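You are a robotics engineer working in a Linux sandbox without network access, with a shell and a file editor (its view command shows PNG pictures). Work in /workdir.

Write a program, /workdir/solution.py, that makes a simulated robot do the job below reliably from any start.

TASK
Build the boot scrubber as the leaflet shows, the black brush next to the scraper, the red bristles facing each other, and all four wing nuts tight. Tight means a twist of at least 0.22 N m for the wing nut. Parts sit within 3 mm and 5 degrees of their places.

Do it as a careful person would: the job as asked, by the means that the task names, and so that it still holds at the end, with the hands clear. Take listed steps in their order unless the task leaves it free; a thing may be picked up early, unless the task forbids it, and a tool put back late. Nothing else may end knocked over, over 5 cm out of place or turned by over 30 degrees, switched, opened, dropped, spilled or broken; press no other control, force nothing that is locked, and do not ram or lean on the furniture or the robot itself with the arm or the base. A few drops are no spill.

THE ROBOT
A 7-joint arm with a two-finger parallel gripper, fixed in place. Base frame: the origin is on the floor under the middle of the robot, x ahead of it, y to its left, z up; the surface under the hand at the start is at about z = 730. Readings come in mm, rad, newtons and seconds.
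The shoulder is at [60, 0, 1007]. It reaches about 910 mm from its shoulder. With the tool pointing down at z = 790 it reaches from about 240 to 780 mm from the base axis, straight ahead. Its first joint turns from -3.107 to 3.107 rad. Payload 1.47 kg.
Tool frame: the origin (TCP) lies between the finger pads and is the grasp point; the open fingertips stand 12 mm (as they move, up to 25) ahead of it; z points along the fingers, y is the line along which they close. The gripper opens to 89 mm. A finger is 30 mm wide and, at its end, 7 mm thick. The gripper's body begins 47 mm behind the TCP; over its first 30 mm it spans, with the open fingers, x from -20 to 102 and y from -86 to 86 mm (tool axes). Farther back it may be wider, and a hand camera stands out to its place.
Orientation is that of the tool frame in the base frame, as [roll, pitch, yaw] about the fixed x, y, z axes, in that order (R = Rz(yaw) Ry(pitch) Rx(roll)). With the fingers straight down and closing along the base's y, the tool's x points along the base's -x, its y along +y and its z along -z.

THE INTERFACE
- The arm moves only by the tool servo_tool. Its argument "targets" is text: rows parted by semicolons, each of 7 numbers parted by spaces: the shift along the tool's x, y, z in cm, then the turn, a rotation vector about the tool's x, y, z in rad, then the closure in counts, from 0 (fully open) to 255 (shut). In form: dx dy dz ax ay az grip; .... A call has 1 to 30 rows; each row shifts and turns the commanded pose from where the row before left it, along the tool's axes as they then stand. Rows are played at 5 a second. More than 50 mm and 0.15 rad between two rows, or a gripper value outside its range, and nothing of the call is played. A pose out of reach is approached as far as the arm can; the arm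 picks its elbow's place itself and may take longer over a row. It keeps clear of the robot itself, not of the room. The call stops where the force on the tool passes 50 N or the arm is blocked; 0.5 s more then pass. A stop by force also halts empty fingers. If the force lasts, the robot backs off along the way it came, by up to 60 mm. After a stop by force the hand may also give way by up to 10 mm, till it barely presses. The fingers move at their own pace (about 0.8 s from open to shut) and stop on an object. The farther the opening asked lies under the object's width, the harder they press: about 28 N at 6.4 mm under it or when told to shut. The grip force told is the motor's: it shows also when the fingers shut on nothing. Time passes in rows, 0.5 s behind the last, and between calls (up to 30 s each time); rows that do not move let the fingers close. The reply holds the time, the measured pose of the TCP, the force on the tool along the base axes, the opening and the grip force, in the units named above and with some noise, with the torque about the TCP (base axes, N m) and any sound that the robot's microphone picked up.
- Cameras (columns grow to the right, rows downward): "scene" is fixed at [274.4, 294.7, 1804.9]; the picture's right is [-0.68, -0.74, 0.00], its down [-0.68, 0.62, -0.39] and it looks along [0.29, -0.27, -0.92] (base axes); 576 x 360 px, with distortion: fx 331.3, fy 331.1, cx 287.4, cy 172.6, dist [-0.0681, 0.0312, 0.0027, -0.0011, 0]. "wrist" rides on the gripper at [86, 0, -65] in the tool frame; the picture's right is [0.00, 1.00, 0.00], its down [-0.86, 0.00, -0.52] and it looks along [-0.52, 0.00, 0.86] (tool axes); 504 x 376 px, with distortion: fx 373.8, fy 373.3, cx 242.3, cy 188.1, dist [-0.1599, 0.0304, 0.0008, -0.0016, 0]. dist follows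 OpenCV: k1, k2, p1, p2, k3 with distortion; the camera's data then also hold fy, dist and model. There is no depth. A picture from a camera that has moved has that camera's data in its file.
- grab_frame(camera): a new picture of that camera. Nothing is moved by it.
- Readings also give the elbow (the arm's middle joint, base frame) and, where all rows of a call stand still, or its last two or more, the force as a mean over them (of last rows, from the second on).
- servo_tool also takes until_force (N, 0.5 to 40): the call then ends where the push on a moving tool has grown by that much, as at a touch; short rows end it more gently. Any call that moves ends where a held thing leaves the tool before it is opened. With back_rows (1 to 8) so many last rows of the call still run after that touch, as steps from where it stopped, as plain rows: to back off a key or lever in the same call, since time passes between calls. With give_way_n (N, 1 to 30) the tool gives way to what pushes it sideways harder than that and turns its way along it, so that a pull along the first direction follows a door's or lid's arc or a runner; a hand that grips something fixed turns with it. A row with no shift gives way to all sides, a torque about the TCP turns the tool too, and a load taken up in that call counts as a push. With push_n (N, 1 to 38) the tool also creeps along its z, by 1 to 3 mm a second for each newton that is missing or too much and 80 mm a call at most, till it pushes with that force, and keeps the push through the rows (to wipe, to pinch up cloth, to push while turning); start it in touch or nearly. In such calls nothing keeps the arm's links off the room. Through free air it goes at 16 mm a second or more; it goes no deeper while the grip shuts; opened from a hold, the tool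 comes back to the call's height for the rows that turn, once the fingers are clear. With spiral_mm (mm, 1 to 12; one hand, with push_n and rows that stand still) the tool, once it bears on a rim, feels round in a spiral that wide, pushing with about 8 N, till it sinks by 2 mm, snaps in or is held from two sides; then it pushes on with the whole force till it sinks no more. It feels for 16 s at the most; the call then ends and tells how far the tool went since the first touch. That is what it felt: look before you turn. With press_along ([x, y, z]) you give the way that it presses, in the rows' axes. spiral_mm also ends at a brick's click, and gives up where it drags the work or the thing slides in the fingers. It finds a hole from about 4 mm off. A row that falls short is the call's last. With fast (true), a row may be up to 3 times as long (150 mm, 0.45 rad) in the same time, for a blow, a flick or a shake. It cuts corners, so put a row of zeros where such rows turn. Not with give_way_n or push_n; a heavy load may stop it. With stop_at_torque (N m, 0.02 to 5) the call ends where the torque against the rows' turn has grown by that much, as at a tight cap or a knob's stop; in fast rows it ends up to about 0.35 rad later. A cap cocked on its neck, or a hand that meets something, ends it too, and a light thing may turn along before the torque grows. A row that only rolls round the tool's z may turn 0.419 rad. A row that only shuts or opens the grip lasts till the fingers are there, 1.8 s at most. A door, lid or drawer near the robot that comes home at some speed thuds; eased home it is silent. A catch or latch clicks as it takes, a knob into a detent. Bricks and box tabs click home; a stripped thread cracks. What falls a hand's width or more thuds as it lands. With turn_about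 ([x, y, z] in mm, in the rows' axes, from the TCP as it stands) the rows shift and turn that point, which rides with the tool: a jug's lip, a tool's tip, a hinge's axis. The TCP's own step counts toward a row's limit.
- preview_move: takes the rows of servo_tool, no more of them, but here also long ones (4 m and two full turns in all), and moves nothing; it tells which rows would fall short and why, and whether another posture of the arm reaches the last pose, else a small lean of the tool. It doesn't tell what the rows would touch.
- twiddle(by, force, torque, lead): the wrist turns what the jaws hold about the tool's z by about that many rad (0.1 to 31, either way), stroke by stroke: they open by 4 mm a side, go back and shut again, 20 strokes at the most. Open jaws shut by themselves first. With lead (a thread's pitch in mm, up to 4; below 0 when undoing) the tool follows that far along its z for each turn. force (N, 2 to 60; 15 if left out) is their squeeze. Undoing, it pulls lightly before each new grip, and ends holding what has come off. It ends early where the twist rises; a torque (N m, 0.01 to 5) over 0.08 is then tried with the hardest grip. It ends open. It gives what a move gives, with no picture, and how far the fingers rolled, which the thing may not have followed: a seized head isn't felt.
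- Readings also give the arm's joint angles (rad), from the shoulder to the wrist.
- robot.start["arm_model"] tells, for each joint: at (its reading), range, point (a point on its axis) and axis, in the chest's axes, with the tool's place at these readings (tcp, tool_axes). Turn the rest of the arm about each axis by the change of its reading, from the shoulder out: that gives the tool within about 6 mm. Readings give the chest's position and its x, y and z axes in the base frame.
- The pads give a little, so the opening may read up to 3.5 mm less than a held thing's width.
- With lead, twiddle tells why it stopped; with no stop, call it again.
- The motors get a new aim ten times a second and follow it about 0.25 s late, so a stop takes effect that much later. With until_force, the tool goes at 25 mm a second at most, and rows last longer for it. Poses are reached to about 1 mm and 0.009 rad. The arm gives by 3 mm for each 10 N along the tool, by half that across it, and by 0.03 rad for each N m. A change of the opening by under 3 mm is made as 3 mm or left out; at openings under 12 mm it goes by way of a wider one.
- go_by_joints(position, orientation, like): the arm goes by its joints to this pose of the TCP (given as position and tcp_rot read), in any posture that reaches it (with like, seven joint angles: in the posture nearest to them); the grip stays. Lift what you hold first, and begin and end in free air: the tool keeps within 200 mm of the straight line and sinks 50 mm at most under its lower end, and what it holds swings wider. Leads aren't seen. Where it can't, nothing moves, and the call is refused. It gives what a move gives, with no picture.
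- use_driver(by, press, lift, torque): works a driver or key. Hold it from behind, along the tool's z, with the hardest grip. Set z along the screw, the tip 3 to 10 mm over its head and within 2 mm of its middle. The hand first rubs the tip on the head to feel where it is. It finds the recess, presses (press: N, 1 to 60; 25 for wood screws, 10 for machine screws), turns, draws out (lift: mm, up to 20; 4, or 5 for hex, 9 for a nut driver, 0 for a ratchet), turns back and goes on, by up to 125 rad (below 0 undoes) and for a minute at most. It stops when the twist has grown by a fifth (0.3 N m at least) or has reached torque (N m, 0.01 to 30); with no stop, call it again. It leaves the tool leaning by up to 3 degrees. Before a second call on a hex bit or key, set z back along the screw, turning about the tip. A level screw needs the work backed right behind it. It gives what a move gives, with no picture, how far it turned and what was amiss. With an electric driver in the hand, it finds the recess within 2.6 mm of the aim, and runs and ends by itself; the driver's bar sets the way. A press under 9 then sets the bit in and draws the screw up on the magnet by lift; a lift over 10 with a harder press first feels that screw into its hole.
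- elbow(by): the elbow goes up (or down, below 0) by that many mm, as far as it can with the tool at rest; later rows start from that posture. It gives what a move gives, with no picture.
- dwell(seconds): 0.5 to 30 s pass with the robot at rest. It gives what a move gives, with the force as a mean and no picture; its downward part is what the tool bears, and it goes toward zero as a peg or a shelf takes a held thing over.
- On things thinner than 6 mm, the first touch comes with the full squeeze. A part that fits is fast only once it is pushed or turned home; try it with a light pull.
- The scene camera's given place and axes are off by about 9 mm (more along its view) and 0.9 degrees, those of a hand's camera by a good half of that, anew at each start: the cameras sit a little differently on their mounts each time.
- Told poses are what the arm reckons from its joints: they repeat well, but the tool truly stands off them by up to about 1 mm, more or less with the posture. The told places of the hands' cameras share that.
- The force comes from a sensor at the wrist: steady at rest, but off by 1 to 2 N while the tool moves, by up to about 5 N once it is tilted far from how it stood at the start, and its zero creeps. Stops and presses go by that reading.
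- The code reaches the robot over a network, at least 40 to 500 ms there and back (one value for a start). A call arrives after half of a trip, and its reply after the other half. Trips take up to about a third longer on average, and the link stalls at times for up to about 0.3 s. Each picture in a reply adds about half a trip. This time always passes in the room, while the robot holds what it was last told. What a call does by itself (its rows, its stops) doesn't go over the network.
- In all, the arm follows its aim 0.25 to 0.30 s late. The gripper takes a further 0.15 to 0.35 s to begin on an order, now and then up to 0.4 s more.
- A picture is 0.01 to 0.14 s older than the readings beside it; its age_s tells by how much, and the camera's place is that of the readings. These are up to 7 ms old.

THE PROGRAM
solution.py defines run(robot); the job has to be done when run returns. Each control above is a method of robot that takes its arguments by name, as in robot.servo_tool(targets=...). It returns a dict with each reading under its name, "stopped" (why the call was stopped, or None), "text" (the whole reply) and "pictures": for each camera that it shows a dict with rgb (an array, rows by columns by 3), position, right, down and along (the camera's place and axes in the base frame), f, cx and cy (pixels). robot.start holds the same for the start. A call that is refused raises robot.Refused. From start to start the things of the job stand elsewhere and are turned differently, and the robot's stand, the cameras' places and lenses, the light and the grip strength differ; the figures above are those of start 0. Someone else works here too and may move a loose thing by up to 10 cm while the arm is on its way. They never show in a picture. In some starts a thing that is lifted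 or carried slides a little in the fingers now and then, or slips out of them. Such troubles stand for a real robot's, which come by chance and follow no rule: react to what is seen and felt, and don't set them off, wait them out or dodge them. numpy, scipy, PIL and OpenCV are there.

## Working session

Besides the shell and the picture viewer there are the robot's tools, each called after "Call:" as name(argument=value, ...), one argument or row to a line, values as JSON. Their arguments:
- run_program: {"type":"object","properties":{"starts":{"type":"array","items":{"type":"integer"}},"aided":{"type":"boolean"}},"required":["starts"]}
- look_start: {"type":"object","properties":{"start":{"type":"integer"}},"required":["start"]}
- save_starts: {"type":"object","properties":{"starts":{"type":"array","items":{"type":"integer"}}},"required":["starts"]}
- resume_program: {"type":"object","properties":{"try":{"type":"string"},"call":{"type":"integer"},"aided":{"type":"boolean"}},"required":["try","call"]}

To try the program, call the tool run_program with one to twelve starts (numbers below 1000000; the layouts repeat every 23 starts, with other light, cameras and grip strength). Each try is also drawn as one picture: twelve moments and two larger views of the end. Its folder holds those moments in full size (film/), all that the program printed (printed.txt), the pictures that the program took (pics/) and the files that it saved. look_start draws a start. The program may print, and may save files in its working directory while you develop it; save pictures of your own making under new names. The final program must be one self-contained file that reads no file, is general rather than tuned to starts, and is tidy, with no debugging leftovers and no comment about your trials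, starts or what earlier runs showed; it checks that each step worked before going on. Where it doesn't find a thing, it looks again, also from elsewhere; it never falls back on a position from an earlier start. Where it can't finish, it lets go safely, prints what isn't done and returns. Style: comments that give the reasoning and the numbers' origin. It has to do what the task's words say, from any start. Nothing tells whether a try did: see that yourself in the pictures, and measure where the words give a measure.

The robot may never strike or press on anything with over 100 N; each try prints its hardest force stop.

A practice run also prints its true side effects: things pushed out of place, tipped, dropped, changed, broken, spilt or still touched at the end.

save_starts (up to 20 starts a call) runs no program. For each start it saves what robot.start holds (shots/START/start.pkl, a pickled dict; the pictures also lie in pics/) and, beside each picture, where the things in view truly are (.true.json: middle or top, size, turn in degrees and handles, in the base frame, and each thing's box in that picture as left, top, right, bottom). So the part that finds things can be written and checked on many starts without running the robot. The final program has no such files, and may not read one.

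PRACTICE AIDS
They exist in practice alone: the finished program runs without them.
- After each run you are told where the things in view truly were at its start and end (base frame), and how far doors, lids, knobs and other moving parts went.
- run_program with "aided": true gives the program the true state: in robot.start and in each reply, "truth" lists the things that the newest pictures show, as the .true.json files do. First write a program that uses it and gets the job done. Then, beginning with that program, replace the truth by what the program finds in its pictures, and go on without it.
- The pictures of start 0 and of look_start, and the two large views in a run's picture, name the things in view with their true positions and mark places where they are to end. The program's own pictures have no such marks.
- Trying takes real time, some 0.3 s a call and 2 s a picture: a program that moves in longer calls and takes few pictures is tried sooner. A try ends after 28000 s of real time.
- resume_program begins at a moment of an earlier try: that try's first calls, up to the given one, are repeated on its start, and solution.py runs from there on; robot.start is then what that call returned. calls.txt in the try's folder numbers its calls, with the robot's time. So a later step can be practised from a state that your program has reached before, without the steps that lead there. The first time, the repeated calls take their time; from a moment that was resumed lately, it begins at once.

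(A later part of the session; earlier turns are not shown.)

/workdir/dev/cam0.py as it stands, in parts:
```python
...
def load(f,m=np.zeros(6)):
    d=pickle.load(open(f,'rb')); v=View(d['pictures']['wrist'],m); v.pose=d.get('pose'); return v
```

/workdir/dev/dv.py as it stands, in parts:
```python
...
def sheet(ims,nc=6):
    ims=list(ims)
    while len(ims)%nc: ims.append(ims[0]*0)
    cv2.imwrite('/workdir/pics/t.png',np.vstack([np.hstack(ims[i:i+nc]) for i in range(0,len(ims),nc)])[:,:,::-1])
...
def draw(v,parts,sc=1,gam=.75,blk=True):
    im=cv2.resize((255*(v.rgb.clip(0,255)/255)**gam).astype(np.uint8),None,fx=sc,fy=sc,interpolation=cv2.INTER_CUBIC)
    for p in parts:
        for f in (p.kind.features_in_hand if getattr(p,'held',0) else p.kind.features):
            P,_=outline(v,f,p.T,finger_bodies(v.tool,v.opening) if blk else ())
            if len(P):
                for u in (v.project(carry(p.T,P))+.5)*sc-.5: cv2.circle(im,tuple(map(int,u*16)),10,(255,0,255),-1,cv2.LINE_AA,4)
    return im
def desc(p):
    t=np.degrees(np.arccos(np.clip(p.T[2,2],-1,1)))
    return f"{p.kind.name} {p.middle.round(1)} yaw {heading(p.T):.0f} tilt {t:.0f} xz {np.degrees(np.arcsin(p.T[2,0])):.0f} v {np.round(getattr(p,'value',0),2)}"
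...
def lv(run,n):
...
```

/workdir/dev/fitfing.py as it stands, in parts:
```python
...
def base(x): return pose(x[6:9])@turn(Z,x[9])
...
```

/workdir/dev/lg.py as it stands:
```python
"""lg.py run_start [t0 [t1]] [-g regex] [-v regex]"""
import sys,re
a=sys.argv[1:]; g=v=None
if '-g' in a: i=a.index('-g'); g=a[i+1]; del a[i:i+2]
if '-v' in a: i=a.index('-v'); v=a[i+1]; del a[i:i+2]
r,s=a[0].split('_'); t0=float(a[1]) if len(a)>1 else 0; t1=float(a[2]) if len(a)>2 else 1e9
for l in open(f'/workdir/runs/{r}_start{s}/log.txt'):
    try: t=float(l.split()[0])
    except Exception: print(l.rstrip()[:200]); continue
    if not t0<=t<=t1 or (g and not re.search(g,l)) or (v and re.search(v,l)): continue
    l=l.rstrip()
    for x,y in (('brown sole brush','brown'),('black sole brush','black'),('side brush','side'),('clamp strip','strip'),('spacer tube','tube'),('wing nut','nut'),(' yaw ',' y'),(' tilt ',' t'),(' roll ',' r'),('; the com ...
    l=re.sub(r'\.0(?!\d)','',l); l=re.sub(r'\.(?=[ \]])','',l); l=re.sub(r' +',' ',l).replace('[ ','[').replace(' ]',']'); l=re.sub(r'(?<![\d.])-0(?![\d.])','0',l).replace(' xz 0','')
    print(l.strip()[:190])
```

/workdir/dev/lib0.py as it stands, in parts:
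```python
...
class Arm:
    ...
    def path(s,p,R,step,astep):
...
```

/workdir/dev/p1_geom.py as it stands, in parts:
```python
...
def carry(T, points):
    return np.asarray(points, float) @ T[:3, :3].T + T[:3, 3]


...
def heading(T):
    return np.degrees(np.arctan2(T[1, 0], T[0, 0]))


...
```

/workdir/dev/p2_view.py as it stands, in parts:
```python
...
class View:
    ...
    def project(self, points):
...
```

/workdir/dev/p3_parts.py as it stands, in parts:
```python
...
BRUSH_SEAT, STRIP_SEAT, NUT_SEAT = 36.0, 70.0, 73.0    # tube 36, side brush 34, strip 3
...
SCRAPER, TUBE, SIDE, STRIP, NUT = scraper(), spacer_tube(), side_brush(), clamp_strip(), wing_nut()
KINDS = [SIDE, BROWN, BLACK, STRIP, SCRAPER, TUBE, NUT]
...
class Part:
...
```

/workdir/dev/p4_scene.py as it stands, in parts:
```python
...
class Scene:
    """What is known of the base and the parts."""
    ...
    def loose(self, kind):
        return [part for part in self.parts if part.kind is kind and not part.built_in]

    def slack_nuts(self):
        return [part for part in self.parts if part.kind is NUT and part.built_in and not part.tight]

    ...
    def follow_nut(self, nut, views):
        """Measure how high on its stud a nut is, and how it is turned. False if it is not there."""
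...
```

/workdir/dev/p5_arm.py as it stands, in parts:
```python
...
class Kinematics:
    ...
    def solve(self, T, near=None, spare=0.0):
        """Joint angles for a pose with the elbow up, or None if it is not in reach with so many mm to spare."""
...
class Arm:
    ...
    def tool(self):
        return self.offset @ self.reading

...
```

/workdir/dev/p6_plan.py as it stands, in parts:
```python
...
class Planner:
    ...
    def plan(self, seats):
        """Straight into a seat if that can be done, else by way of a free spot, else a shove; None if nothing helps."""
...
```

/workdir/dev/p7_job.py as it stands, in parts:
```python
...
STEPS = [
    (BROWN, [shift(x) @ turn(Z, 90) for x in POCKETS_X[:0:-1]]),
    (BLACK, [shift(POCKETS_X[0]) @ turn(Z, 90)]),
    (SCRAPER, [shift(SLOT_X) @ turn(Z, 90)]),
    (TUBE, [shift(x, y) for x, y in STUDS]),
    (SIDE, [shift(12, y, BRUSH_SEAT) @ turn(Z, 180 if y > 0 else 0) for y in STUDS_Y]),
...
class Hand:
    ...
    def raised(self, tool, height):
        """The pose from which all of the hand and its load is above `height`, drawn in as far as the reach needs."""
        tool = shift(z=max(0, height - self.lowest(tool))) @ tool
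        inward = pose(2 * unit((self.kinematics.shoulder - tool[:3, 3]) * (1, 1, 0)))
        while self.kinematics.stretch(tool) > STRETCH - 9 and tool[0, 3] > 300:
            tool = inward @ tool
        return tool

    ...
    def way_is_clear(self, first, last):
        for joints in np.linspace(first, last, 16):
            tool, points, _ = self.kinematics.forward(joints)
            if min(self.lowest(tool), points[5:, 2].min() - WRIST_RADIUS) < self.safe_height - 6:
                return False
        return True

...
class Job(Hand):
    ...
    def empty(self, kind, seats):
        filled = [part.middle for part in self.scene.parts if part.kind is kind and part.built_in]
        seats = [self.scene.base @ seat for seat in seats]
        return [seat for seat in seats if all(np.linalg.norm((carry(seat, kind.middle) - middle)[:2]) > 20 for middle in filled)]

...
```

```bash
cd /workdir/dev; cat > off.py <<'E'
from dv import *
import time,sys,os
def log(*a): print(*[round(float(x),2) if isinstance(x,(float,np.floating)) else x for x in a])
def six(step): return np.r_[step[:3], np.degrees(step[3:])].round(1)
def attitude(T): return 'yaw %.0f tilt %.0f roll %.0f' % (heading(T), np.degrees(np.arcsin(T[2, 0])), np.degrees(np.arcsin(T[2, 1])))
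LOG={}
def note(*a): pass
def true_of(p, view):
    L = [t for t in (getattr(view,'truth',None) or []) if p.kind.name in t['name']]
    if not L: return ''
    t = min(L, key=lambda t: np.linalg.norm(t['centre'] - p.middle))
    return f"| true {t['centre']} yaw {t['yaw']} tilt {t['tilt']}"
def rd(r): a,b=r.split('_'); return f'/workdir/runs/{a}_start{b}'
def calls(r): return sorted(int(os.path.basename(f)[1:-4]) for f in glob.glob(rd(r)+'/s[0-9]*.pkl'))
def job_at(r,call):
    call=max(c for c in calls(r) if c<=call)
    S=pickle.load(open(f'{rd(r)}/s{call:03d}.pkl','rb'))
    class R: start=dict(S['start'],**S['last'])
    job=Job(R); job.arm.__dict__.update(S['arm']); job.scene=Scene(S['base']); job.scene.board=S['board']; job.safe_height=S['safe']; job.n=S['n']
    for d in S['parts']:
        p=Part(None,None); p.__dict__.update(d); p.kind=next(k for k in KINDS if k.name==d['kind']); job.scene.parts.append(p)
    return job
def job_for_view(r,n):
    return job_at(r,max(c for c in calls(r) if pickle.load(open(f'{rd(r)}/s{c:03d}.pkl','rb'))['n']<n))
def V(r,n): return lv(rd(r),n)
E
sed -n 60,100p dv.py
cat > t2.py <<'E'
from off import *
job=job_at('018_8',384); S=job.scene; K=job.kinematics
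p=S.loose(SIDE)[0]; print(desc(p))
seats=job.empty(SIDE,STEPS[4][1]); pl=Planner(S,K,p,job.arm.target).plan(seats)
g=pl.grasp; print(attitude(g.tool),g.tool[:3,3],g.cost,pl.final, K.solve(g.tool))
above=job.raised(g.tool,carry(p.T,p.kind.corners)[:,2].max()+15)
post=K.solve(above); print(post, job.arm.joints)
for extra in (0,20,45,80,130):
    s,e=(job.raised(T,job.safe_height+extra) for T in (job.arm.target,above))
    a,b=K.solve(s,job.arm.joints),K.solve(e,post); print(extra,a,b,a is not None and b is not None and job.way_is_clear(a,b))
E
python3 t2.py; grep -n "^38[0-9] " ../runs/018_start8/trace.txt | cut -c1-260
```

```text
    for y in np.arange(np.ceil(ys[0]/grid/2)*grid*2,ys[1],grid*2): cv2.putText(im,'%d'%y,(0,int((ys[1]-y)*s)+3),0,.35,(255,0,0),1)
    return im
def draw(v,parts,sc=1,gam=.75,blk=True):
    im=cv2.resize((255*(v.rgb.clip(0,255)/255)**gam).astype(np.uint8),None,fx=sc,fy=sc,interpolation=cv2.INTER_CUBIC)
    for p in parts:
        for f in (p.kind.features_in_hand if getattr(p,'held',0) else p.kind.features):
            P,_=outline(v,f,p.T,finger_bodies(v.tool,v.opening) if blk else ())
            if len(P):
                for u in (v.project(carry(p.T,P))+.5)*sc-.5: cv2.circle(im,tuple(map(int,u*16)),10,(255,0,255),-1,cv2.LINE_AA,4)
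    return im
def desc(p):
    t=np.degrees(np.arccos(np.clip(p.T[2,2],-1,1)))
    return f"{p.kind.name} {p.middle.round(1)} yaw {heading(p.T):.0f} tilt {t:.0f} xz {np.degrees(np.arcsin(p.T[2,0])):.0f} v {np.round(getattr(p,'value',0),2)}"
KN={k.name:k for k in KINDS}
def lv(run,n):
    f=f'/workdir/runs/{run}'; d=pickle.load(open(f'{f}/v{n:03d}.pkl','rb'))
    try: m,bal,B=pickle.load(open(f'{f}/calibration.pkl','rb'))
    except Exception: m,bal,B=d['mount'],d['balance'],None
    v=View(d['picture'],d['opening'],m,bal); v.truth=d['truth']; v.B=B; v.n=n; v.parts=[]
    try:
        for name,T,held in pickle.load(open(f'{f}/n{n:03d}.pkl','rb')):
            p=Part(KN[name],T); p.held=held; v.parts.append(p)
    except FileNotFoundError: pass
    return v
def lab(im,t): im=np.ascontiguousarray(im); cv2.putText(im,str(t),(4,14),0,.5,(255,255,0),1,cv2.LINE_AA); return im
302:380 609.1 servo_tool 4 {} [358.5, 326.9, 789.3] f [1.1, 0.2, -0.9] t [-0.05, 0.15, 0.04] w 56.8 26.8 q [1.08, 0.2, -0.44, 2.57, -1.17, -0.12, 1.14]  []
303:381 610.7 servo_tool 5 {'until_force': 4} [358.2, 327.1, 770.4] f [0.4, -0.4, -0.9] t [0.01, 0.11, 0.05] w 56.8 26.6 q [1.48, 0.38, -0.86, 2.52, -1.29, -0.3, 1.34]  []
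304:382 612.5 servo_tool 13 {'until_force': 3} [358.0, 326.9, 766.9] f [1.1, -0.7, 0.9] t [0.01, 0.15, 0.1] w 56.8 26.6 q [1.51, 0.41, -0.89, 2.52, -1.24, -0.32, 1.31] stopped in row 6: the force on the tool changed by as much as was aske []
305:383 613.7 servo_tool 1 {} [358.0, 326.9, 766.9] f [0.8, -0.4, 0.6] t [0.03, 0.14, 0.05] w 66.4 0.0 q [1.51, 0.41, -0.89, 2.52, -1.24, -0.32, 1.31]  []
306:384 615.6 servo_tool 5 {} [357.3, 326.8, 890.2] f [0.3, -0.2, 0.6] t [0.0, 0.08, 0.03] w 66.4 0.0 q [0.84, -0.18, -0.02, 2.66, -0.21, 0.23, 0.29]  []
307:385 618.0 servo_tool 1 {} [357.4, 326.5, 909.9] f [0.4, -0.2, 0.4] t [0.01, 0.08, 0.02] w 88.8 0.1 q [0.86, -0.24, -0.03, 2.64, -0.18, 0.3, 0.26]  []
308:386 620.9 go_by_joints  {} [378.8, 311.1, 909.7] f [0.6, -0.3, 0.7] t [0.0, 0.08, 0.04] w 88.8 0.0 q [0.67, -0.08, -0.05, 2.37, 0.59, 0.8, -1.67]  []
309:388 625.6 go_by_joints  {} [344.9, 351.3, 909.6] f [0.5, 0.0, -0.2] t [-0.01, 0.05, 0.0] w 88.8 0.1 q [0.88, -0.06, 0.16, 2.35, -0.58, 0.8, 1.66]  []Traceback (most recent call last):
  File "/workdir/dev/t2.py", line 2, in <module>
    job=job_at('018_8',384); S=job.scene; K=job.kinematics
  File "/workdir/dev/off.py", line 19, in job_at
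    job=Job(R); job.arm.__dict__.update(S['arm']); job.scene=Scene(S['base']); job.scene.board=S['board']; job.safe_height=S['safe']; job.n=S['n']
  File "/workdir/dev/p7_job.py", line 107, in __init__
    LOG['arm'] = self.arm  #DEV
    ^^^
NameError: name 'LOG' is not defined
```

```bash
cd /workdir/dev; cat >> off.py <<'E'
import dv as _dv
for _k in ('log','six','attitude','LOG','note','true_of'): setattr(_dv,_k,globals()[_k])
E
python3 t2.py
```

```text
side brush [372.5 341.1 747.6] yaw -138 tilt 0 xz 0 v [0.59 0.95]
yaw -138 tilt -15 roll 0 [371.14 339.83 765.78] 15.0 True [ 0.81  0.27 -0.    2.5  -0.17  0.12 -2.89]
[ 0.83  0.14 -0.    2.5  -0.1   0.24 -2.95] [ 0.84 -0.18 -0.02  2.66 -0.21  0.23  0.29]
0 [ 0.83 -0.18 -0.    2.66 -0.2   0.23  0.29] None False
20 [ 0.84 -0.24 -0.    2.64 -0.17  0.3   0.26] None False
45 [ 0.84 -0.29  0.    2.61 -0.14  0.39  0.23] None False
80 [ 0.85 -0.36  0.    2.56 -0.11  0.51  0.21] None False
130 [ 0.85 -0.42  0.    2.46 -0.09  0.67  0.19] None False
```

```bash
cd /workdir/dev; cat p2_view.py; cat see.py; python3 see.py -s 1.2 -c 2 018_8:65,66,67,77
```

```text
# ----------------------------------------------------------------------------------------
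# Pictures of the hand camera, and fitting outlines to them
# ----------------------------------------------------------------------------------------
# The camera's stated place on the gripper; its true place is measured in every run.
STATED_MOUNT = pose((86, 0, -65), unit(np.array([[0, 1, 0], [-0.8568, 0, -0.5157], [-0.5157, 0, 0.8568]])).T)


def ramp(value, zero, one):
    return np.clip((value - zero) / (one - zero), 0, 1)


class View:
    def __init__(self, picture, opening, mount, balance):
        u, _, vt = np.linalg.svd(np.array([picture["right"], picture["down"], picture["along"]]).T)
        self.tool = pose(picture["position"], u @ vt) @ inverse(STATED_MOUNT)
        self.opening, self.mount = opening, mount
        self.raw = picture["rgb"].astype(np.float32)
        self.size = np.array(self.raw.shape[1::-1])
        self.focal = np.array([picture["f"], picture.get("fy", picture["f"])])
        self.centre = np.array([picture["cx"], picture["cy"]])
        self.lens = np.array(picture.get("dist", np.zeros(5)), float)
        self.set_balance(balance)

    def set_balance(self, balance):
        """Scores from 0 to 1 for each material, once the board has its usual colour."""
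        self.rgb = self.raw * np.float32(balance)
        r, g, b = cv2.split(cv2.GaussianBlur(self.rgb, (0, 0), 0.7) + 3)
        light = (r + g + b) / 3
        steel = ramp(b / r, 0.72, 0.90) * ramp(g / r, 1.12, 1.05)
        glint = ramp(self.raw[..., 0], 200, 230) * ramp(g / r, 0.87, 0.92) * ramp(b / g, 0.96, 0.88)
        black = np.maximum(ramp(light, 110, 75) * ramp(g / r, 1.13, 1.06) * ramp(b / r, 0.74, 0.86),
                           ramp(light, 62, 44) * ramp(g / r, 1.32, 1.22) * ramp(g / r, 0.70, 0.77))
        self.score = {
            "green": ramp(g / r, 0.88, 1.04),
            "dark": ramp(light, 85, 45),
            # The grey mat in shadow is nearly black too, so this score goes on rising with darkness.
            "black": black * (1 + 1.2 * np.log(np.clip(80 / light, 1, 2.6))),
            "brass": np.maximum(ramp(b / g, 0.60, 0.44) * ramp(g / r, 0.56, 0.64), glint * ramp(g / r, 1.08, 1.04)),
            "red": ramp(g / r, 0.52, 0.42) * ramp(b / g, 0.60, 0.72),
            "brown": ramp(g / r, 0.79, 0.73) * ramp(g / r, 0.48, 0.56) * ramp(b / g, 0.58, 0.68) * ramp(r, 150, 120),
            "wood": ramp(g / r, 0.98, 0.90) * ramp(g / r, 0.62, 0.72) * ramp(light, 35, 60),
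            "steel": steel,
            "not steel": 1 - steel,
            "shade": -np.log(light),
        }

    @property
    def camera(self):
        return self.tool @ self.mount

    @property
    def eye(self):
        return self.camera[:3, 3]

    def project(self, points):
        q = carry(inverse(self.camera), points)
        n = q[..., :2] / np.maximum(q[..., 2:], 1.0)
        x, y = n[..., 0], n[..., 1]
        r2 = np.minimum(x * x + y * y, 2.0)
        k1, k2, p1, p2, k3 = self.lens
        bent = n * (1 + r2 * (k1 + r2 * (k2 + r2 * k3)))[..., None]
        bent += np.stack([2 * p1 * x * y + p2 * (r2 + 2 * x * x), p1 * (r2 + 2 * y * y) + 2 * p2 * x * y], -1)
        return bent * self.focal + self.centre

    def rays(self, pixels):
        n = (np.array(pixels, float).reshape(-1, 1, 2) - self.centre) / self.focal
        n = cv2.undistortPointsIter(n, np.eye(3), self.lens, None, None, (cv2.TERM_CRITERIA_COUNT, 20, 0))
        return np.c_[n[:, 0], np.ones(len(n))] @ self.camera[:3, :3].T

    def at_height(self, pixels, z):
        rays = self.rays(pixels)
        return self.eye + rays * (z - self.eye[2]) / rays[:, 2:]

    def pixel_size(self, points):
        return np.linalg.norm(points - self.eye, axis=-1) / self.focal[0]

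    def within(self, pixels, margin=2):
        return ((pixels >= margin) & (pixels <= self.size - 1 - margin)).all(-1)

    @staticmethod
    def sample(image, pixels):
        pixels = np.float32(pixels)
        return cv2.remap(image, pixels[..., 0], pixels[..., 1], cv2.INTER_LINEAR, borderMode=cv2.BORDER_REPLICATE)


def in_the_way(view, middle, radius, bodies):
    """Those (solid, pose) bodies that may hide some of the ball round `middle`."""
    sight, distance = unit(middle - view.eye), np.linalg.norm(middle - view.eye)
    near = []
    for solid, T in bodies:
        to_body = carry(T, solid.middle) - view.eye
        along = np.clip(to_body @ sight, 0, distance)
        if np.linalg.norm(to_body - along * sight) < solid.radius + radius * min(1, (along + solid.radius) / distance):
            near.append((solid, T))
    return near


def hidden(view, points, bodies, before=0.999):
    """Which points have one of the (solid, pose) bodies in their line of sight."""
    result = np.zeros(len(points), bool)
    for solid, T in bodies:
        back = inverse(T)
        result |= solid.entry(carry(back, view.eye), carry(back, points)) < before
    return result


def outline(view, feature, T, blockers=()):
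    """The visible outline of a feature at pose T: points in its frame, outward normals in the picture."""
    eye, own = carry(inverse(T), view.eye), [(s, T) for s in feature.solids + feature.masks]
    found = []
    for k, solid in enumerate(feature.solids):
        rim = solid.on_outline(eye)
        points, tangents = solid.points[rim], solid.tangents[rim]
        out = unit(np.cross(tangents, points - eye))
        out *= np.sign((out * (points - solid.middle)).sum(1))[:, None]
        pixels = view.project(carry(T, points))
        normals = unit(view.project(carry(T, points + 0.1 * tangents)) - pixels)[:, ::-1] * (1, -1)
        out *= 2.5 * view.pixel_size(carry(T, points))[:, None]
        beside = carry(T, points + out)
        normals *= np.sign((normals * (view.project(beside) - pixels)).sum(1))[:, None]
        keep = view.within(pixels, 4) & ~hidden(view, beside, own[:k] + own[k + 1:], np.inf)
        keep &= ~hidden(view, beside, blockers, 1.0) & ~hidden(view, carry(T, points - out), blockers)
        found.append((points[keep], normals[keep]))
    return [np.concatenate(column) for column in zip(*found)]


def find_edges(view, material, pixels, normals, reach):
    """Along each normal, the pixel where the material ends, and by how much its score drops."""
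    steps = np.arange(-reach - 2, reach + 2.25, 0.5)
    profile = view.sample(view.score[material], pixels[:, None] + steps[:, None] * normals[:, None])
    drop = (profile[:, :-8] + profile[:, 2:-6] - profile[:, 6:-2] - profile[:, 8:]) / 2
    steps = steps[4:-4]
    best = (drop * (1 - 0.5 * (steps / reach) ** 2)).argmax(1)
    offset = steps[best]
    # The scores saturate, so the edge is refined to where the two sides' colours mix by half.
    near = np.arange(-2.5, 2.75, 0.5)
    for _ in range(2):
        colours = view.sample(view.rgb, pixels[:, None] + (offset[:, None] + near)[..., None] * normals[:, None])
        inner, outer = colours[:, :2].mean(1, keepdims=True), colours[:, -2:].mean(1, keepdims=True)
        share = ((colours - outer) * (inner - outer)).sum(2) / (((inner - outer) ** 2).sum(2) + 1e-3)
        offset = offset + np.clip((np.clip(share, 0, 1).mean(1) - 0.5) * 5.5, -1, 1)
    edges = pixels + offset[:, None] * normals
    return edges, drop[np.arange(len(best)), best] * view.within(edges, 3)


class Edges:
    """The edges in a picture that lie within `reach` mm of a feature's outline."""

    def __init__(self, view, feature, T, blockers, reach):
        self.view = view
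        self.points, self.normals = outline(view, feature, T, blockers)
        self.pixels, self.noise = np.zeros((0, 2)), 1.0
        if len(self.points):
            size = np.median(view.pixel_size(carry(T, self.points)))
            reach = np.clip(max(reach, 2 * feature.roughness) / size, 2, 40)
            pixels, drop = find_edges(view, feature.material, view.project(carry(T, self.points)), self.normals, reach)
            clear = drop > 0.35
            self.points, self.normals, self.pixels = self.points[clear], self.normals[clear], pixels[clear]
            self.noise = reach / 4

    def misfit(self, T):
        return ((self.view.project(carry(T, self.points)) - self.pixels) * self.normals).sum(1) / self.noise


def robust_steps(misfit, x, spread, rounds=3):
    """Gauss-Newton with Cauchy weights, and a prior of the given spread round x = 0."""
    for _ in range(rounds):
        r = misfit(x)
        J = np.stack([(misfit(x + d) - r) * 1e3 for d in np.diag(spread * 1e-3)], 1)
        weight = 0.25 / (1 + r * r)    # neighbouring edge points err together, so each counts a quarter
        x = x - spread * np.linalg.solve(J.T @ (J * weight[:, None]) + np.eye(len(x)), J.T @ (weight * r) + x / spread)
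    return x


def fit(features, T, views, blockers, spread, frame, reaches):
    """Move pose T till the outlines lie on the pictures' edges; spread is (mm x 3, degrees x 3) in `frame`."""
    inside, spread = inverse(frame) @ T, np.r_[spread[:3], np.radians(spread[3:])]
    step = np.zeros(6)
    for reach in reaches:
        edges = [Edges(view, feature, nudged(frame, step) @ inside, near, reach)
                 for view, near in zip(views, blockers) for feature in features]

        def misfit(x):
            moved = nudged(frame, x) @ inside
            return np.concatenate([e.misfit(moved) for e in edges])

        step = robust_steps(misfit, step, spread)
    return nudged(frame, step) @ inside


def contrast(features, T, views, blockers):
    """How well pose T explains the pictures (1 = the material ends all along the outline), and mm of outline seen."""
    drops = []
    for view, near in zip(views, blockers):
        for feature in features:
            points, normals = outline(view, feature, T, near)
            if len(points):
                points = carry(T, points)
                across = normals * (1.5 + (0.4 + 1.5 * feature.roughness) / view.pixel_size(points))[:, None]
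                inner, outer = view.sample(view.score[feature.material], view.project(points) + np.stack([-across, across]))
                drops += list(np.clip(inner - outer, 0, 1))
    return float(np.mean(drops)) if drops else 0.0, 2.0 * len(drops)


"""see.py [-s scale] run:n,n ..."""
from dv import *
import sys
a=sys.argv[1:]; sc=1; nc=3; raw=False
while a[0].startswith('-'):
    if a[0]=='-s': sc=float(a[1]); a=a[2:]
    elif a[0]=='-c': nc=int(a[1]); a=a[2:]
    elif a[0]=='-r': raw=True; a=a[1:]
ims=[]
for x in a:
    run,ns=x.split(':')
    run=glob.glob(f'/workdir/runs/{run.split("_")[0]}_start{run.split("_")[1]}')[0].split('/')[-1]
    for n in ns.split(','):
        v=lv(run,int(n)); ims.append(lab(draw(v,[] if raw else v.parts,sc),x.split(':')[0]+':'+n))
sheet(ims,min(nc,len(ims)))
```

View /workdir/pics/t.png

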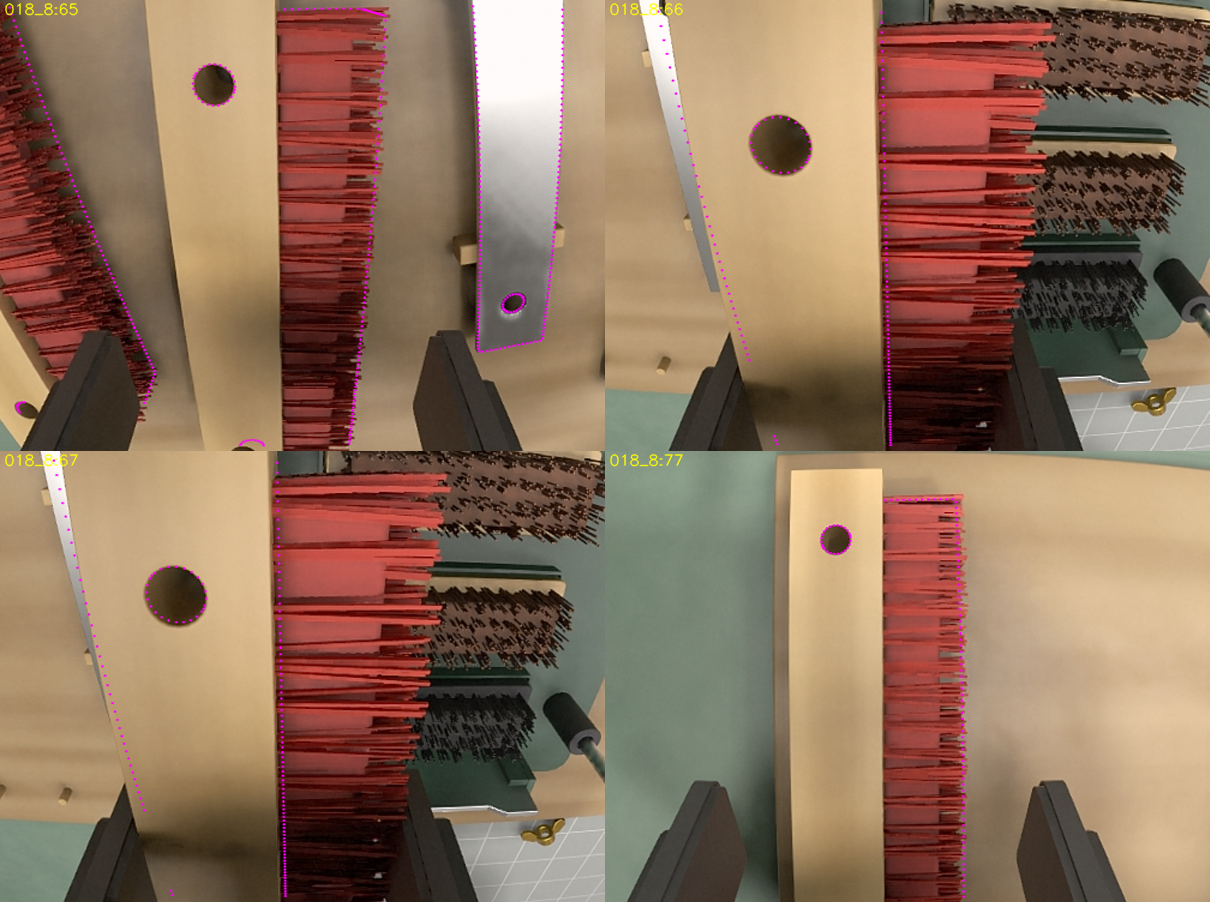

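```bash
cd /workdir/dev; python3 lg.py 018_4 120 200 | cut -c1-200; awk '$2>134 && $2<162' ../runs/018_start4/trace.txt | cut -c1-230; python3 lg.py 018_10 100 170 | cut -c1-200
```

```text
125.1 seen 15 black [779.6 -407.9 760.9] y90 t0 [1 1] | [778 -409 760] y-90 t0
131 seen 16 black [779.3 -408.7 760.8] y90 t0 [0.96 0.92] | [778 -409 760] y-90 t0
131 plan stage y-94 t9 r-26 w 44 70 cost 169.2 rough -> [389.9 -289 730.6] y-34 t9 r-26
138.2 astray [0.7 -0.2 5.8] [-1.2 0.2 5.2] 1 {} False
138.2 grip 43.2 off [1 -3.1 -4.9] f [-1.2 0.2 5.2]
143.1 TROUBLE it slipped in the fingers
145.4 TROUBLE in recover it slipped in the fingers
149.2 TROUBLE in recover it slipped in the fingers
153 TROUBLE in recover it slipped in the fingers
164.8 fetch black [389.3 -269.2 765.6] y150 t0 call 73
174.8 seen 18 black [388.1 -267.7 750] y154 t0 [1 0.99] | [387 -268 749] y-26 t0
181.3 seen 19 black [388.8 -268.2 750] y154 t0 [0.98 0.97] | [387 -268 749] y-26 t0
181.3 plan final y-26 t10 r0 w 40 58 cost 10 -> [624.5 -108.5 748.6] y-90 t10 r0
188 grip 40 off [-0.2 -0.1 -0.8] f [0 -0.3 0.3]
193.1 in hand 20 [-0.2 0 0] [0.91 68] w 40 black [624.6 -108.1 880.7] y90 t0 | [623 -108 880] y-90 t0
199.9 lowered [0.4 -0.5 4.5] drop 3.16 f [-0.2 -1.6 -0.4]
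58 135.8 servo_tool 13 {'until_force': 6} [767.2, -389.1, 779.7] f [-0.1, -0.3, 0.6] t [0.06, 0.04, 0.02] w 69.9 0.0 q [-0.5, 1.18, -0.02, 0.91, 0.15, 0.57, 1.0]  []
59 138.2 servo_tool 1 {} [768.2, -389.8, 785.1] f [-1.2, 0.2, 5.2] t [0.13, 0.11, -0.01] w 43.2 26.5 q [-0.5, 1.18, -0.02, 0.91, 0.15, 0.57, 1.0]  []
60 140.1 servo_tool 5 {} [763.9, -386.7, 908.5] f [0.0, 0.1, -0.2] t [0.03, 0.05, -0.01] w 34.1 26.2 q [-0.49, 0.98, -0.05, 0.91, 0.14, 0.78, 1.02]  []
61 143.1 go_by_joints  {} [369.3, -285.3, 906.6] f [-0.1, 0.1, -0.9] t [0.0, -0.01, 0.0] w 34.1 26.4 q [-0.81, -0.14, -0.04, 2.42, 0.36, 0.81, -0.56]  []
62 144.2 servo_tool 1 {} [369.3, -285.3, 906.3] f [0.0, -0.2, -0.8] t [0.04, 0.02, 0.01] w 34.1 25.9 q [-0.81, -0.14, -0.04, 2.42, 0.37, 0.81, -0.56]  []
63 145.4 servo_tool 1 {} [368.9, -265.7, 905.6] f [-0.2, -0.2, -1.0] t [0.04, -0.03, 0.01] w 34.1 25.8 q [-0.79, -0.19, -0.03, 2.47, 0.37, 0.79, -0.53]  []
64 146.9 servo_tool 3 {} [369.1, -266.0, 921.1] f [0.0, -0.1, -0.9] t [0.03, 0.01, 0.0] w 34.1 26.4 q [-0.79, -0.22, -0.03, 2.45, 0.35, 0.84, -0.51]  []
65 148.0 servo_tool 1 {} [369.2, -265.9, 920.8] f [0.1, -0.1, -0.9] t [0.03, 0.03, 0.01] w 34.1 25.6 q [-0.79, -0.22, -0.03, 2.45, 0.35, 0.84, -0.51]  []
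66 149.2 servo_tool 1 {} [368.9, -265.3, 906.0] f [-0.1, -0.3, -0.6] t [0.06, 0.0, 0.02] w 34.1 26.1 q [-0.79, -0.19, -0.03, 2.47, 0.37, 0.79, -0.53]  []
67 150.7 servo_tool 3 {} [369.1, -265.4, 921.5] f [-0.1, 0.0, -1.0] t [0.02, 0.0, 0.0] w 34.1 26.1 q [-0.79, -0.22, -0.03, 2.45, 0.35, 0.84, -0.51]  []
68 151.8 servo_tool 1 {} [369.2, -265.3, 921.2] f [-0.3, 0.1, -0.9] t [0.01, -0.03, -0.01] w 34.1 26.1 q [-0.79, -0.22, -0.03, 2.45, 0.35, 0.84, -0.51]  []
69 153.0 servo_tool 1 {} [369.4, -265.6, 906.7] f [0.0, 0.0, -0.7] t [0.01, 0.02, 0.01] w 34.1 26.1 q [-0.78, -0.19, -0.04, 2.47, 0.36, 0.79, -0.52]  []
70 154.5 servo_tool 3 {} [368.8, -266.2, 920.8] f [0.2, -0.2, -0.9] t [0.03, 0.04, 0.01] w 34.1 26.1 q [-0.79, -0.22, -0.04, 2.45, 0.35, 0.84, -0.51]  []
71 161.4 servo_tool 30 {'until_force': 4} [368.0, -265.4, 801.8] f [-0.1, 0.0, -0.8] t [0.01, 0.01, 0.01] w 34.1 26.1 q [-0.74, 0.06, -0.04, 2.54, 0.58, 0.49, -0.74]  []
102.8 pressed 0 0.89 f [-0.2 -0.3 -0.2]
102.8 fetch black [791.8 -350.1 761.3] y64 t0 call 52
106.7 seen 15 black [791.1 -350.3 761.3] y64 t0 [1 1] | [790 -349 760] y64 t0
111.5 seen 16 black [791.2 -349.9 761.3] y64 t0 [0.95 0.91] | [790 -349 760] y64 t0
111.5 plan stage y-116 t0 r-26 w 44 70 cost 159.2 rough -> [404.9 -160.4 730.9] y-36 t0 r-26
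117.7 astray [1.2 -1.4 6.6] [-0.9 0.7 5.1] 1 {} False
117.7 grip 42.1 off [0.7 -4.4 -5.2] f [-0.9 0.7 5.1]
122.1 TROUBLE it slipped in the fingers
124.5 TROUBLE in recover it slipped in the fingers
127.4 TROUBLE in recover it slipped in the fingers
130.3 TROUBLE in recover it slipped in the fingers
141.4 fetch black [404.6 -121.2 756] y164 t0 call 74
150.1 seen 18 black [404.2 -121 750.5] y165 t0 [1 1] | [403 -120 749] y165 t0
155.7 seen 19 black [404.2 -120.7 750.3] y165 t0 [0.97 0.93] | [403 -120 749] y165 t0
155.7 plan final y-15 t-5 r0 w 40 58 cost 19.4 -> [624.8 -60.2 748.9] y-90 t-5 r0
161.4 grip 40 off [-0.2 0.4 0.5] f [-0.4 -0.3 -0.3]
165.6 in hand 20 [0 0 0] [0 0] w 40 black [625.5 -60.1 881.1] y90 t0 | [624 -60 880] y90 t0
```

```bash
cd /workdir/dev; python3 lg.py 018_2 1130 1275 -v 'stroke|twist' | cut -c1-200; ls ../runs/018_start2/v*.pkl | tail -60 | head -3; python3 lg.py 018_2 570 720 | cut -c1-200
```

```text
1130.5 grip 3.6 off [0 -0.5 -0.2] f [-0.4 -0.2 -1.1]
1138.2 in hand 94 DOUBT [0 0 0] [0.35 40 0.56] w 3.6 nut [746.1 132.4 871.8] y-120 t0 | [745 131 872] y60 t0
1143.7 lowered [0.4 0.2 1.1] drop 0 f [-0.4 -0.4 -1.3]
1242.6 pinch 0 -0.5 -0.05 w 3.6 26.3
1247.7 tight z 0
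1261.9 TROUBLE the nut is not on its stud
1265.3 nut seen 98 nut [754.4 134.1 833.3] y27 t0 0.57 z 1.58 | [753 133 831] y26 t0
1273.3 pinch 0 -0.27 -0.13 w 3.6 25.2
1274.5 tight z 0
  File "solution.py", line 1947, in run
    job.build()
    ~~~~~~~~~^^
  File "solution.py", line 1939, in build
    self.carry_out(*STEPS[-1])
    ~~~~~~~~~~~~~~^^^^^^^^^^^^
  File "solution.py", line 1929, in carry_out
    self.persist(lambda: not self.empty(kind, seats) and not self.scene.slack_nuts(), lambda: self.attempt(kind, seats),
    ~~~~~~~~~~~~^^^^^^^^^^^^^^^^^^^^^^^^^^^^^^^^^^^^^^^^^^^^^^^^^^^^^^^^^^^^^^^^^^^^^^^^^^^^^^^^^^^^^^^^^^^^^^^^^^^^^^^^
                 ^^^^^^^^^^^^^^^^^^^^^^^^^^^^^^^^^^^^^^^^^^^^^^^^^^^^^^^^^^^
  File "solution.py", line 1921, in persist
    action()
    ~~~~~~^^
  File "solution.py", line 1929, in <lambda>
    self.persist(lambda: not self.empty(kind, seats) and not self.scene.slack_nuts(), lambda: self.attempt(kind, seats),
                                                                                              ~~~~~~~~~~~~^^^^^^^^^^^^^
  File "solution.py", line 1855, in attempt
    self.search_for(kind)
    ~~~~~~~~~~~~~~~^^^^^^
  File "solution.py", line 1565, in search_for
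    raise GiveUp(f"no loose {kind.name} was found")
<run_path>.GiveUp: no loose wing nut was found

../runs/018_start2/v089.pkl
../runs/018_start2/v090.pkl
../runs/018_start2/v091.pkl
575.2 seen 64 nut [450.7 -74.5 744.1] y-169 t163 xz 13 [0.72 0.72] | [448 -76 740] y10 t0
580.3 seen 65 nut [449.2 -74.7 740.4] y10 t0 [0.85 0.96] | [448 -76 740] y10 t0
586.3 seen 66 nut [449.1 -74.8 740.3] y10 t0 [0.94 0.92] | [448 -76 740] y10 t0
586.3 plan final y-170 t0 r0 w 3 18 cost 0 -> [618.8 -50.2 828.4] y0 t0 r0
590.1 grip 3.6 off [-0.3 0.4 -0.8] f [-0.1 0.4 1.1]
590.1 SOUND ['heard: thud']
592 TROUBLE a move was stopped (row 5: the held thing left the tool)
594.1 fetch nut [530 -15 751.1] y-163 t80 xz 15 call 346
599.4 seen 67 nut [529.5 -15.5 749.6] y14 t89 xz 3 [0.78 0.78] | [528 -16 749] y-166 t90
599.4 found nut [446.7 -75 743.4] y23 t41 xz 40 0.8 | [448 -76 740] y10 t0
606.1 seen 68 nut [529.1 -15.7 749] y-166 t90 xz 17 [0.83 0.87] | [528 -16 749] y-166 t90
606.1 plan stage y-166 t0 r0 w 20.21 32.21 cost 108 rough -> [450.8 -8.3 738.4] y-6 t0 r0
610.5 grip 14.8 off [0.5 0.3 -0.3] f [0.2 -0.3 -0.3]
616.2 in hand 69 DOUBT [0 0 0] [0.25 80 0.34] w 14.8 nut [449.9 -18 869.2] y-6 t90 xz 17 | [445 -24 869] y25 t89
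622.1 put down dz -0.65 True
625 fetch nut [449.6 -18.6 737.7] y-6 t90 xz 17 call 362
626.2 seen 70 nut [445.5 -24.3 738.3] y25 t90 xz 17 [0.9 0.9] | [444 -25 738] y25 t90
630.2 seen 71 nut [445.3 -24.4 738.2] y25 t90 xz 18 [0.94 0.96] | [444 -25 738] y25 t90
630.2 plan stage y-65 t0 r0 w 37.8 49.8 cost 30 grounded -> [419.5 -16 732.4] y-85 t75 r0
637.2 grip 37.9 off [0.4 -0.6 -1.3] f [-1.2 0 4.3]
642.3 in hand 72 [0 0.1 0] [0.86 138] w 37.9 nut [420.2 -18.9 954] y22 t15 xz 5 | [418 -20 953] y23 t15
647.6 put down dz 2.43 True
650.7 fetch nut [419.9 -19 740.7] y23 t0 call 378
656.1 seen 73 nut [419 -18 740.7] y27 t0 [0.72 0.72] | [417 -19 740] y27 t0
659.5 seen 74 nut [419.2 -18 740.7] y26 t0 [0.79 0.9] | [417 -19 740] y27 t0
659.5 plan final y26 t0 r0 w 3 18 cost 0 -> [618.8 -50.2 828.4] y0 t0 r0
663.5 grip 3.6 off [-0.5 -0.4 -0.3] f [0 -0.3 -0.4]
665.1 SOUND ['heard: thud']
666.7 TROUBLE a move was stopped (the held thing left the tool)
668.8 fetch nut [449.7 -75.4 740.8] y-170 t0 call 390
670.5 seen 75 nut [450.8 -75 745.1] y-168 t159 xz 18 [0.72 0.72] | [448 -76 740] y10 t0
670.5 found nut [540.7 -33.1 751.7] y12 t0 0.92 | [539 -34 751] y12 t0
675.8 seen 76 nut [449.6 -75 740.4] y-170 t0 [0.87 0.95] | [448 -76 740] y10 t0
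681.8 seen 77 nut [449.4 -75.2 740.5] y10 t0 [0.93 0.91] | [448 -76 740] y10 t0
681.8 plan final y-170 t0 r0 w 3 18 cost 0 -> [618.8 -50.2 828.4] y0 t0 r0
685.4 grip 3.6 off [-0.7 0.3 -0.4] f [0.4 0.1 0.9]
691.1 in hand 78 [0 0 0] [0.86 34] w 3.6 nut [619.2 -50.3 871.2] y-180 t0 | [617 -51 871] y180 t0
696.5 lowered [-0.2 0.1 0.2] drop 0 f [0 -0.1 -0.4] stopped
700.8 stroke -0.08 1.5 z 7.05 f [-0.2 0 -0.5] tz 3 w 13.7
708.7 stroke -1.79 1.42 z 6.81 f [0.2 0 -0.6] tz 3 w 13.7
715.8 stroke -1.9 1.42 z 6.24 f [0.3 -0.3 -0.9] tz 3 w 13.2
  File "solution.py", line 1947, in run
    job.build()
    ~~~~~~~~~^^
  File "solution.py", line 1939, in build
    self.carry_out(*STEPS[-1])
    ~~~~~~~~~~~~~~^^^^^^^^^^^^
  File "solution.py", line 1929, in carry_out
    self.persist(lambda: not self.empty(kind, seats) and not self.scene.slack_nuts(), lambda: self.attempt(kind, seats),
    ~~~~~~~~~~~~^^^^^^^^^^^^^^^^^^^^^^^^^^^^^^^^^^^^^^^^^^^^^^^^^^^^^^^^^^^^^^^^^^^^^^^^^^^^^^^^^^^^^^^^^^^^^^^^^^^^^^^^
                 ^^^^^^^^^^^^^^^^^^^^^^^^^^^^^^^^^^^^^^^^^^^^^^^^^^^^^^^^^^^
  File "solution.py", line 1921, in persist
    action()
    ~~~~~~^^
  File "solution.py", line 1929, in <lambda>
    self.persist(lambda: not self.empty(kind, seats) and not self.scene.slack_nuts(), lambda: self.attempt(kind, seats),
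                                                                                              ~~~~~~~~~~~~^^^^^^^^^^^^^
  File "solution.py", line 1855, in attempt
    self.search_for(kind)
    ~~~~~~~~~~~~~~~^^^^^^
  File "solution.py", line 1565, in search_for
    raise GiveUp(f"no loose {kind.name} was found")
<run_path>.GiveUp: no loose wing nut was found
```

```bash
cd /workdir/dev; cat > t2.py <<'E'
from off import *
job=job_for_view('018_2',95); S=job.scene
nut=S.slack_nuts()[0]; print(desc(nut))
views=[]; ims=[]
for n in (95,96,97):
    v=V('018_2',n); views.append(v); T0=nut.T.copy()
    print(S.follow_nut(nut,views),desc(nut),nut.T[2,3]-S.base[2,3]-NUT_SEAT,true_of(nut,v))
    im=draw(v,[nut],3); c=(v.project(nut.middle)*3).astype(int); ims.append(im[c[1]-200:c[1]+200,c[0]-200:c[0]+200])
    sc=cv2.resize(v.score['brass'],None,fx=3,fy=3); ims.append(np.dstack([np.uint8(sc*255)]*3)[c[1]-200:c[1]+200,c[0]-200:c[0]+200])
sheet(ims[::2]+ims[1::2],3)
E
python3 t2.py; for s in 2 4 7 10 13 15 16; do python3 lg.py 018_$s -g 'nut seen' | cut -c1-150; done
```

```text
wing nut [754.8 -49.9 831.7] yaw -38 tilt 0 xz 0 v [0.78 0.9 ]
1265.3 nut seen 98 nut [754.4 134.1 833.3] y27 t0 0.57 z 1.58 | [753 133 831] y26 t0
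1280.3 nut seen 99 nut [618.8 -50.2 832.7] y148 t0 0.67 z 1.02 | [617 -51 831] y148 t0
1294.8 nut seen 100 nut [618.4 133.8 831.7] y162 t0 0.68 z 0 | [617 133 831] y162 t0
  File "solution.py", line 1947, in run
    job.build()
    ~~~~~~~~~^^
  File "solution.py", line 1939, in build
    self.carry_out(*STEPS[-1])
    ~~~~~~~~~~~~~~^^^^^^^^^^^^
  File "solution.py", line 1929, in carry_out
    self.persist(lambda: not self.empty(kind, seats) and not self.scene.slack_nuts(), lambda: self.attempt(kind, seats),
    ~~~~~~~~~~~~^^^^^^^^^^^^^^^^^^^^^^^^^^^^^^^^^^^^^^^^^^^^^^^^^^^^^^^^^^^^^^^^^^^^^^^^^^^^^^^^^^^^^^^^^^^^^^^^^^^^^^^^
                 ^^^^^^^^^^^^^^^^^^^^^^^^^^^^^^^^^^^^^^^^^^^^^^^^^^^^^^^^^^^
  File "solution.py", line 1921, in persist
    action()
    ~~~~~~^^
  File "solution.py", line 1929, in <lambda>
    self.persist(lambda: not self.empty(kind, seats) and not self.scene.slack_nuts(), lambda: self.attempt(kind, seats),
                                                                                              ~~~~~~~~~~~~^^^^^^^^^^^^^
  File "solution.py", line 1855, in attempt
    self.search_for(kind)
    ~~~~~~~~~~~~~~~^^^^^^
  File "solution.py", line 1565, in search_for
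    raise GiveUp(f"no loose {kind.name} was found")
<run_path>.GiveUp: no loose wing nut was found

1347.5 nut seen 85 nut [618.2 -16.5 832.8] y147 t0 0.76 z 0.82 | [617 -17 831] y-33 t0
1363 nut seen 86 nut [754.7 -200.2 832.8] y125 t0 0.63 z 0.79 | [753 -200 831] y125 t0
1380.1 nut seen 87 nut [618.7 -200.5 832.9] y132 t0 0.7 z 0.89 | [617 -201 831] y131 t0
1395.4 nut seen 88 nut [754.2 -16.2 833.5] y143 t0 0.58 z 1.52 | [753 -16 831] y142 t0
1264.8 nut seen 88 nut [754.2 -49.2 834] y144 t0 0.54 z 2.04 | [753 -50 831] y144 t0
1281 nut seen 89 nut [618.2 -49.3 831.9] y142 t0 0.63 z 0 | [617 -51 831] y142 t0
1296.1 nut seen 90 nut [618 134.7 832.9] y159 t0 0.6 z 0.99 | [617 133 831] y-21 t0
1311.1 nut seen 91 nut [754 134.8 833.2] y154 t0 0.59 z 1.23 | [753 134 831] y-26 t0
1057 nut seen 75 nut [618.7 32 833] y145 t0 0.78 z 0.69 | [617 33 831] y145 t0
1070 nut seen 76 nut [754.9 -151.9 835.6] y128 t0 0.58 z 3.26 | [753 -151 831] y127 t0
1083.6 nut seen 77 nut [618.9 -152 834.6] y129 t0 0.79 z 2.29 | [617 -151 831] y129 t0
1099.8 nut seen 79 nut [754.7 32.1 833.4] y145 t0 0.72 z 1.06 | [753 33 831] y145 t0
1283.3 nut seen 89 nut [616.8 33.7 833] y95 t0 0.93 z 0.61 | [617 33 832] y95 t0
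1301.4 nut seen 90 nut [616.9 -150.3 832.7] y125 t0 0.88 z 0.29 | [617 -151 831] y126 t0
1317.3 nut seen 91 nut [752.8 33.8 833.9] y96 t0 0.78 z 1.57 | [753 33 832] y96 t0
1335.8 nut seen 92 nut [752.9 -150.2 834.7] y132 t0 0.68 z 2.37 | [753 -151 831] y131 t0
1183 nut seen 78 nut [616.5 -149.9 831.9] y131 t0 0.72 z 0 | [617 -151 831] y-50 t0
1202.1 nut seen 80 nut [752.7 33.9 831.9] y143 t0 0.66 z 0 | [753 33 831] y144 t0
1219.8 nut seen 81 nut [752.5 -150.1 832.8] y129 t0 0.55 z 0.88 | [753 -151 831] y-51 t0
1236.5 nut seen 82 nut [616.7 34.1 831.9] y146 t0 0.64 z 0 | [617 33 831] y146 t0
1057.7 nut seen 92 nut [615 33.4 832.9] y94 t0 0.87 z 1.6 | [617 33 832] y94 t0
1072.4 nut seen 93 nut [615.4 -150.6 831.3] y132 t0 0.87 z 0 | [617 -151 831] y-48 t0
1085.5 nut seen 94 nut [751 33.7 832.5] y93 t0 0.73 z 1.16 | [753 33 832] y-87 t0
1100.4 nut seen 95 nut [751.4 -150.3 832.7] y127 t0 0.65 z 1.39 | [753 -151 831] y127 t0Traceback (most recent call last):
  File "/workdir/dev/t2.py", line 6, in <module>
    v=V('018_2',n); views.append(v); T0=nut.T.copy()
  File "/workdir/dev/off.py", line 25, in V
    def V(r,n): return lv(rd(r),n)
                       ~~^^^^^^^^^
  File "/workdir/dev/dv.py", line 75, in lv
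    f=f'/workdir/runs/{run}'; d=pickle.load(open(f'{f}/v{n:03d}.pkl','rb'))
                                            ~~~~^^^^^^^^^^^^^^^^^^^^^^^^^^
FileNotFoundError: [Errno 2] No such file or directory: '/workdir/runs//workdir/runs/018_start2/v095.pkl'
```

View /workdir/pics/t.png

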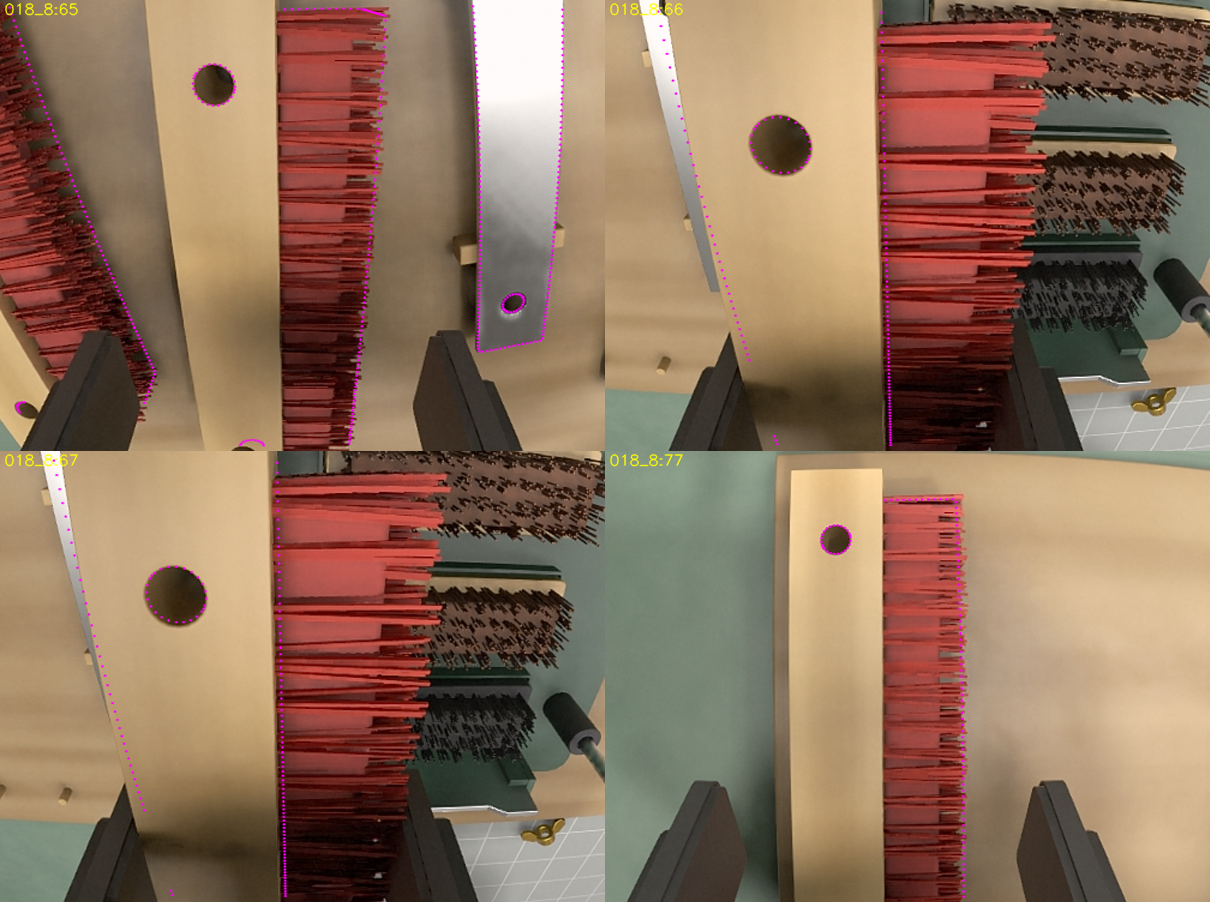

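```bash
cd /workdir/dev; sed -i "s|def V(r,n): return lv(rd(r),n)|def V(r,n): return lv(os.path.basename(rd(r)),n)|" off.py; python3 - <<'E'
import re
s=open('lg.py').read(); print(s)
E
python3 t2.py
```

```text
"""lg.py run_start [t0 [t1]] [-g regex] [-v regex]"""
import sys,re
a=sys.argv[1:]; g=v=None
if '-g' in a: i=a.index('-g'); g=a[i+1]; del a[i:i+2]
if '-v' in a: i=a.index('-v'); v=a[i+1]; del a[i:i+2]
r,s=a[0].split('_'); t0=float(a[1]) if len(a)>1 else 0; t1=float(a[2]) if len(a)>2 else 1e9
for l in open(f'/workdir/runs/{r}_start{s}/log.txt'):
    try: t=float(l.split()[0])
    except Exception: print(l.rstrip()[:200]); continue
    if not t0<=t<=t1 or (g and not re.search(g,l)) or (v and re.search(v,l)): continue
    l=l.rstrip()
    for x,y in (('brown sole brush','brown'),('black sole brush','black'),('side brush','side'),('clamp strip','strip'),('spacer tube','tube'),('wing nut','nut'),(' yaw ',' y'),(' tilt ',' t'),(' roll ',' r'),('; the commanded pose is now the measured one',''),('stopped in row','row'),('| true','|'),(', ',' ')): l=l.replace(x,y)
    l=re.sub(r'\.0(?!\d)','',l); l=re.sub(r'\.(?=[ \]])','',l); l=re.sub(r' +',' ',l).replace('[ ','[').replace(' ]',']'); l=re.sub(r'(?<![\d.])-0(?![\d.])','0',l).replace(' xz 0','')
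    print(l.strip()[:190])

wing nut [754.8 -49.9 831.7] yaw -38 tilt 0 xz 0 v [0.78 0.9 ]
False wing nut [754.8 -49.9 835.1] yaw 143 tilt 0 xz 0 v 0.39 3.3646104078909502 | true [753.0, -51.0, 831.0] yaw 143.0 tilt 0
False wing nut [754.8 -49.9 833.6] yaw 142 tilt 0 xz 0 v 0.46 1.8295848416208855 | true [753.0, -51.0, 831.0] yaw 143.0 tilt 0
False wing nut [754.8 -49.9 833. ] yaw 142 tilt 0 xz 0 v 0.47 1.2877868285878549 | true [753.0, -51.0, 831.0] yaw 143.0 tilt 0
```

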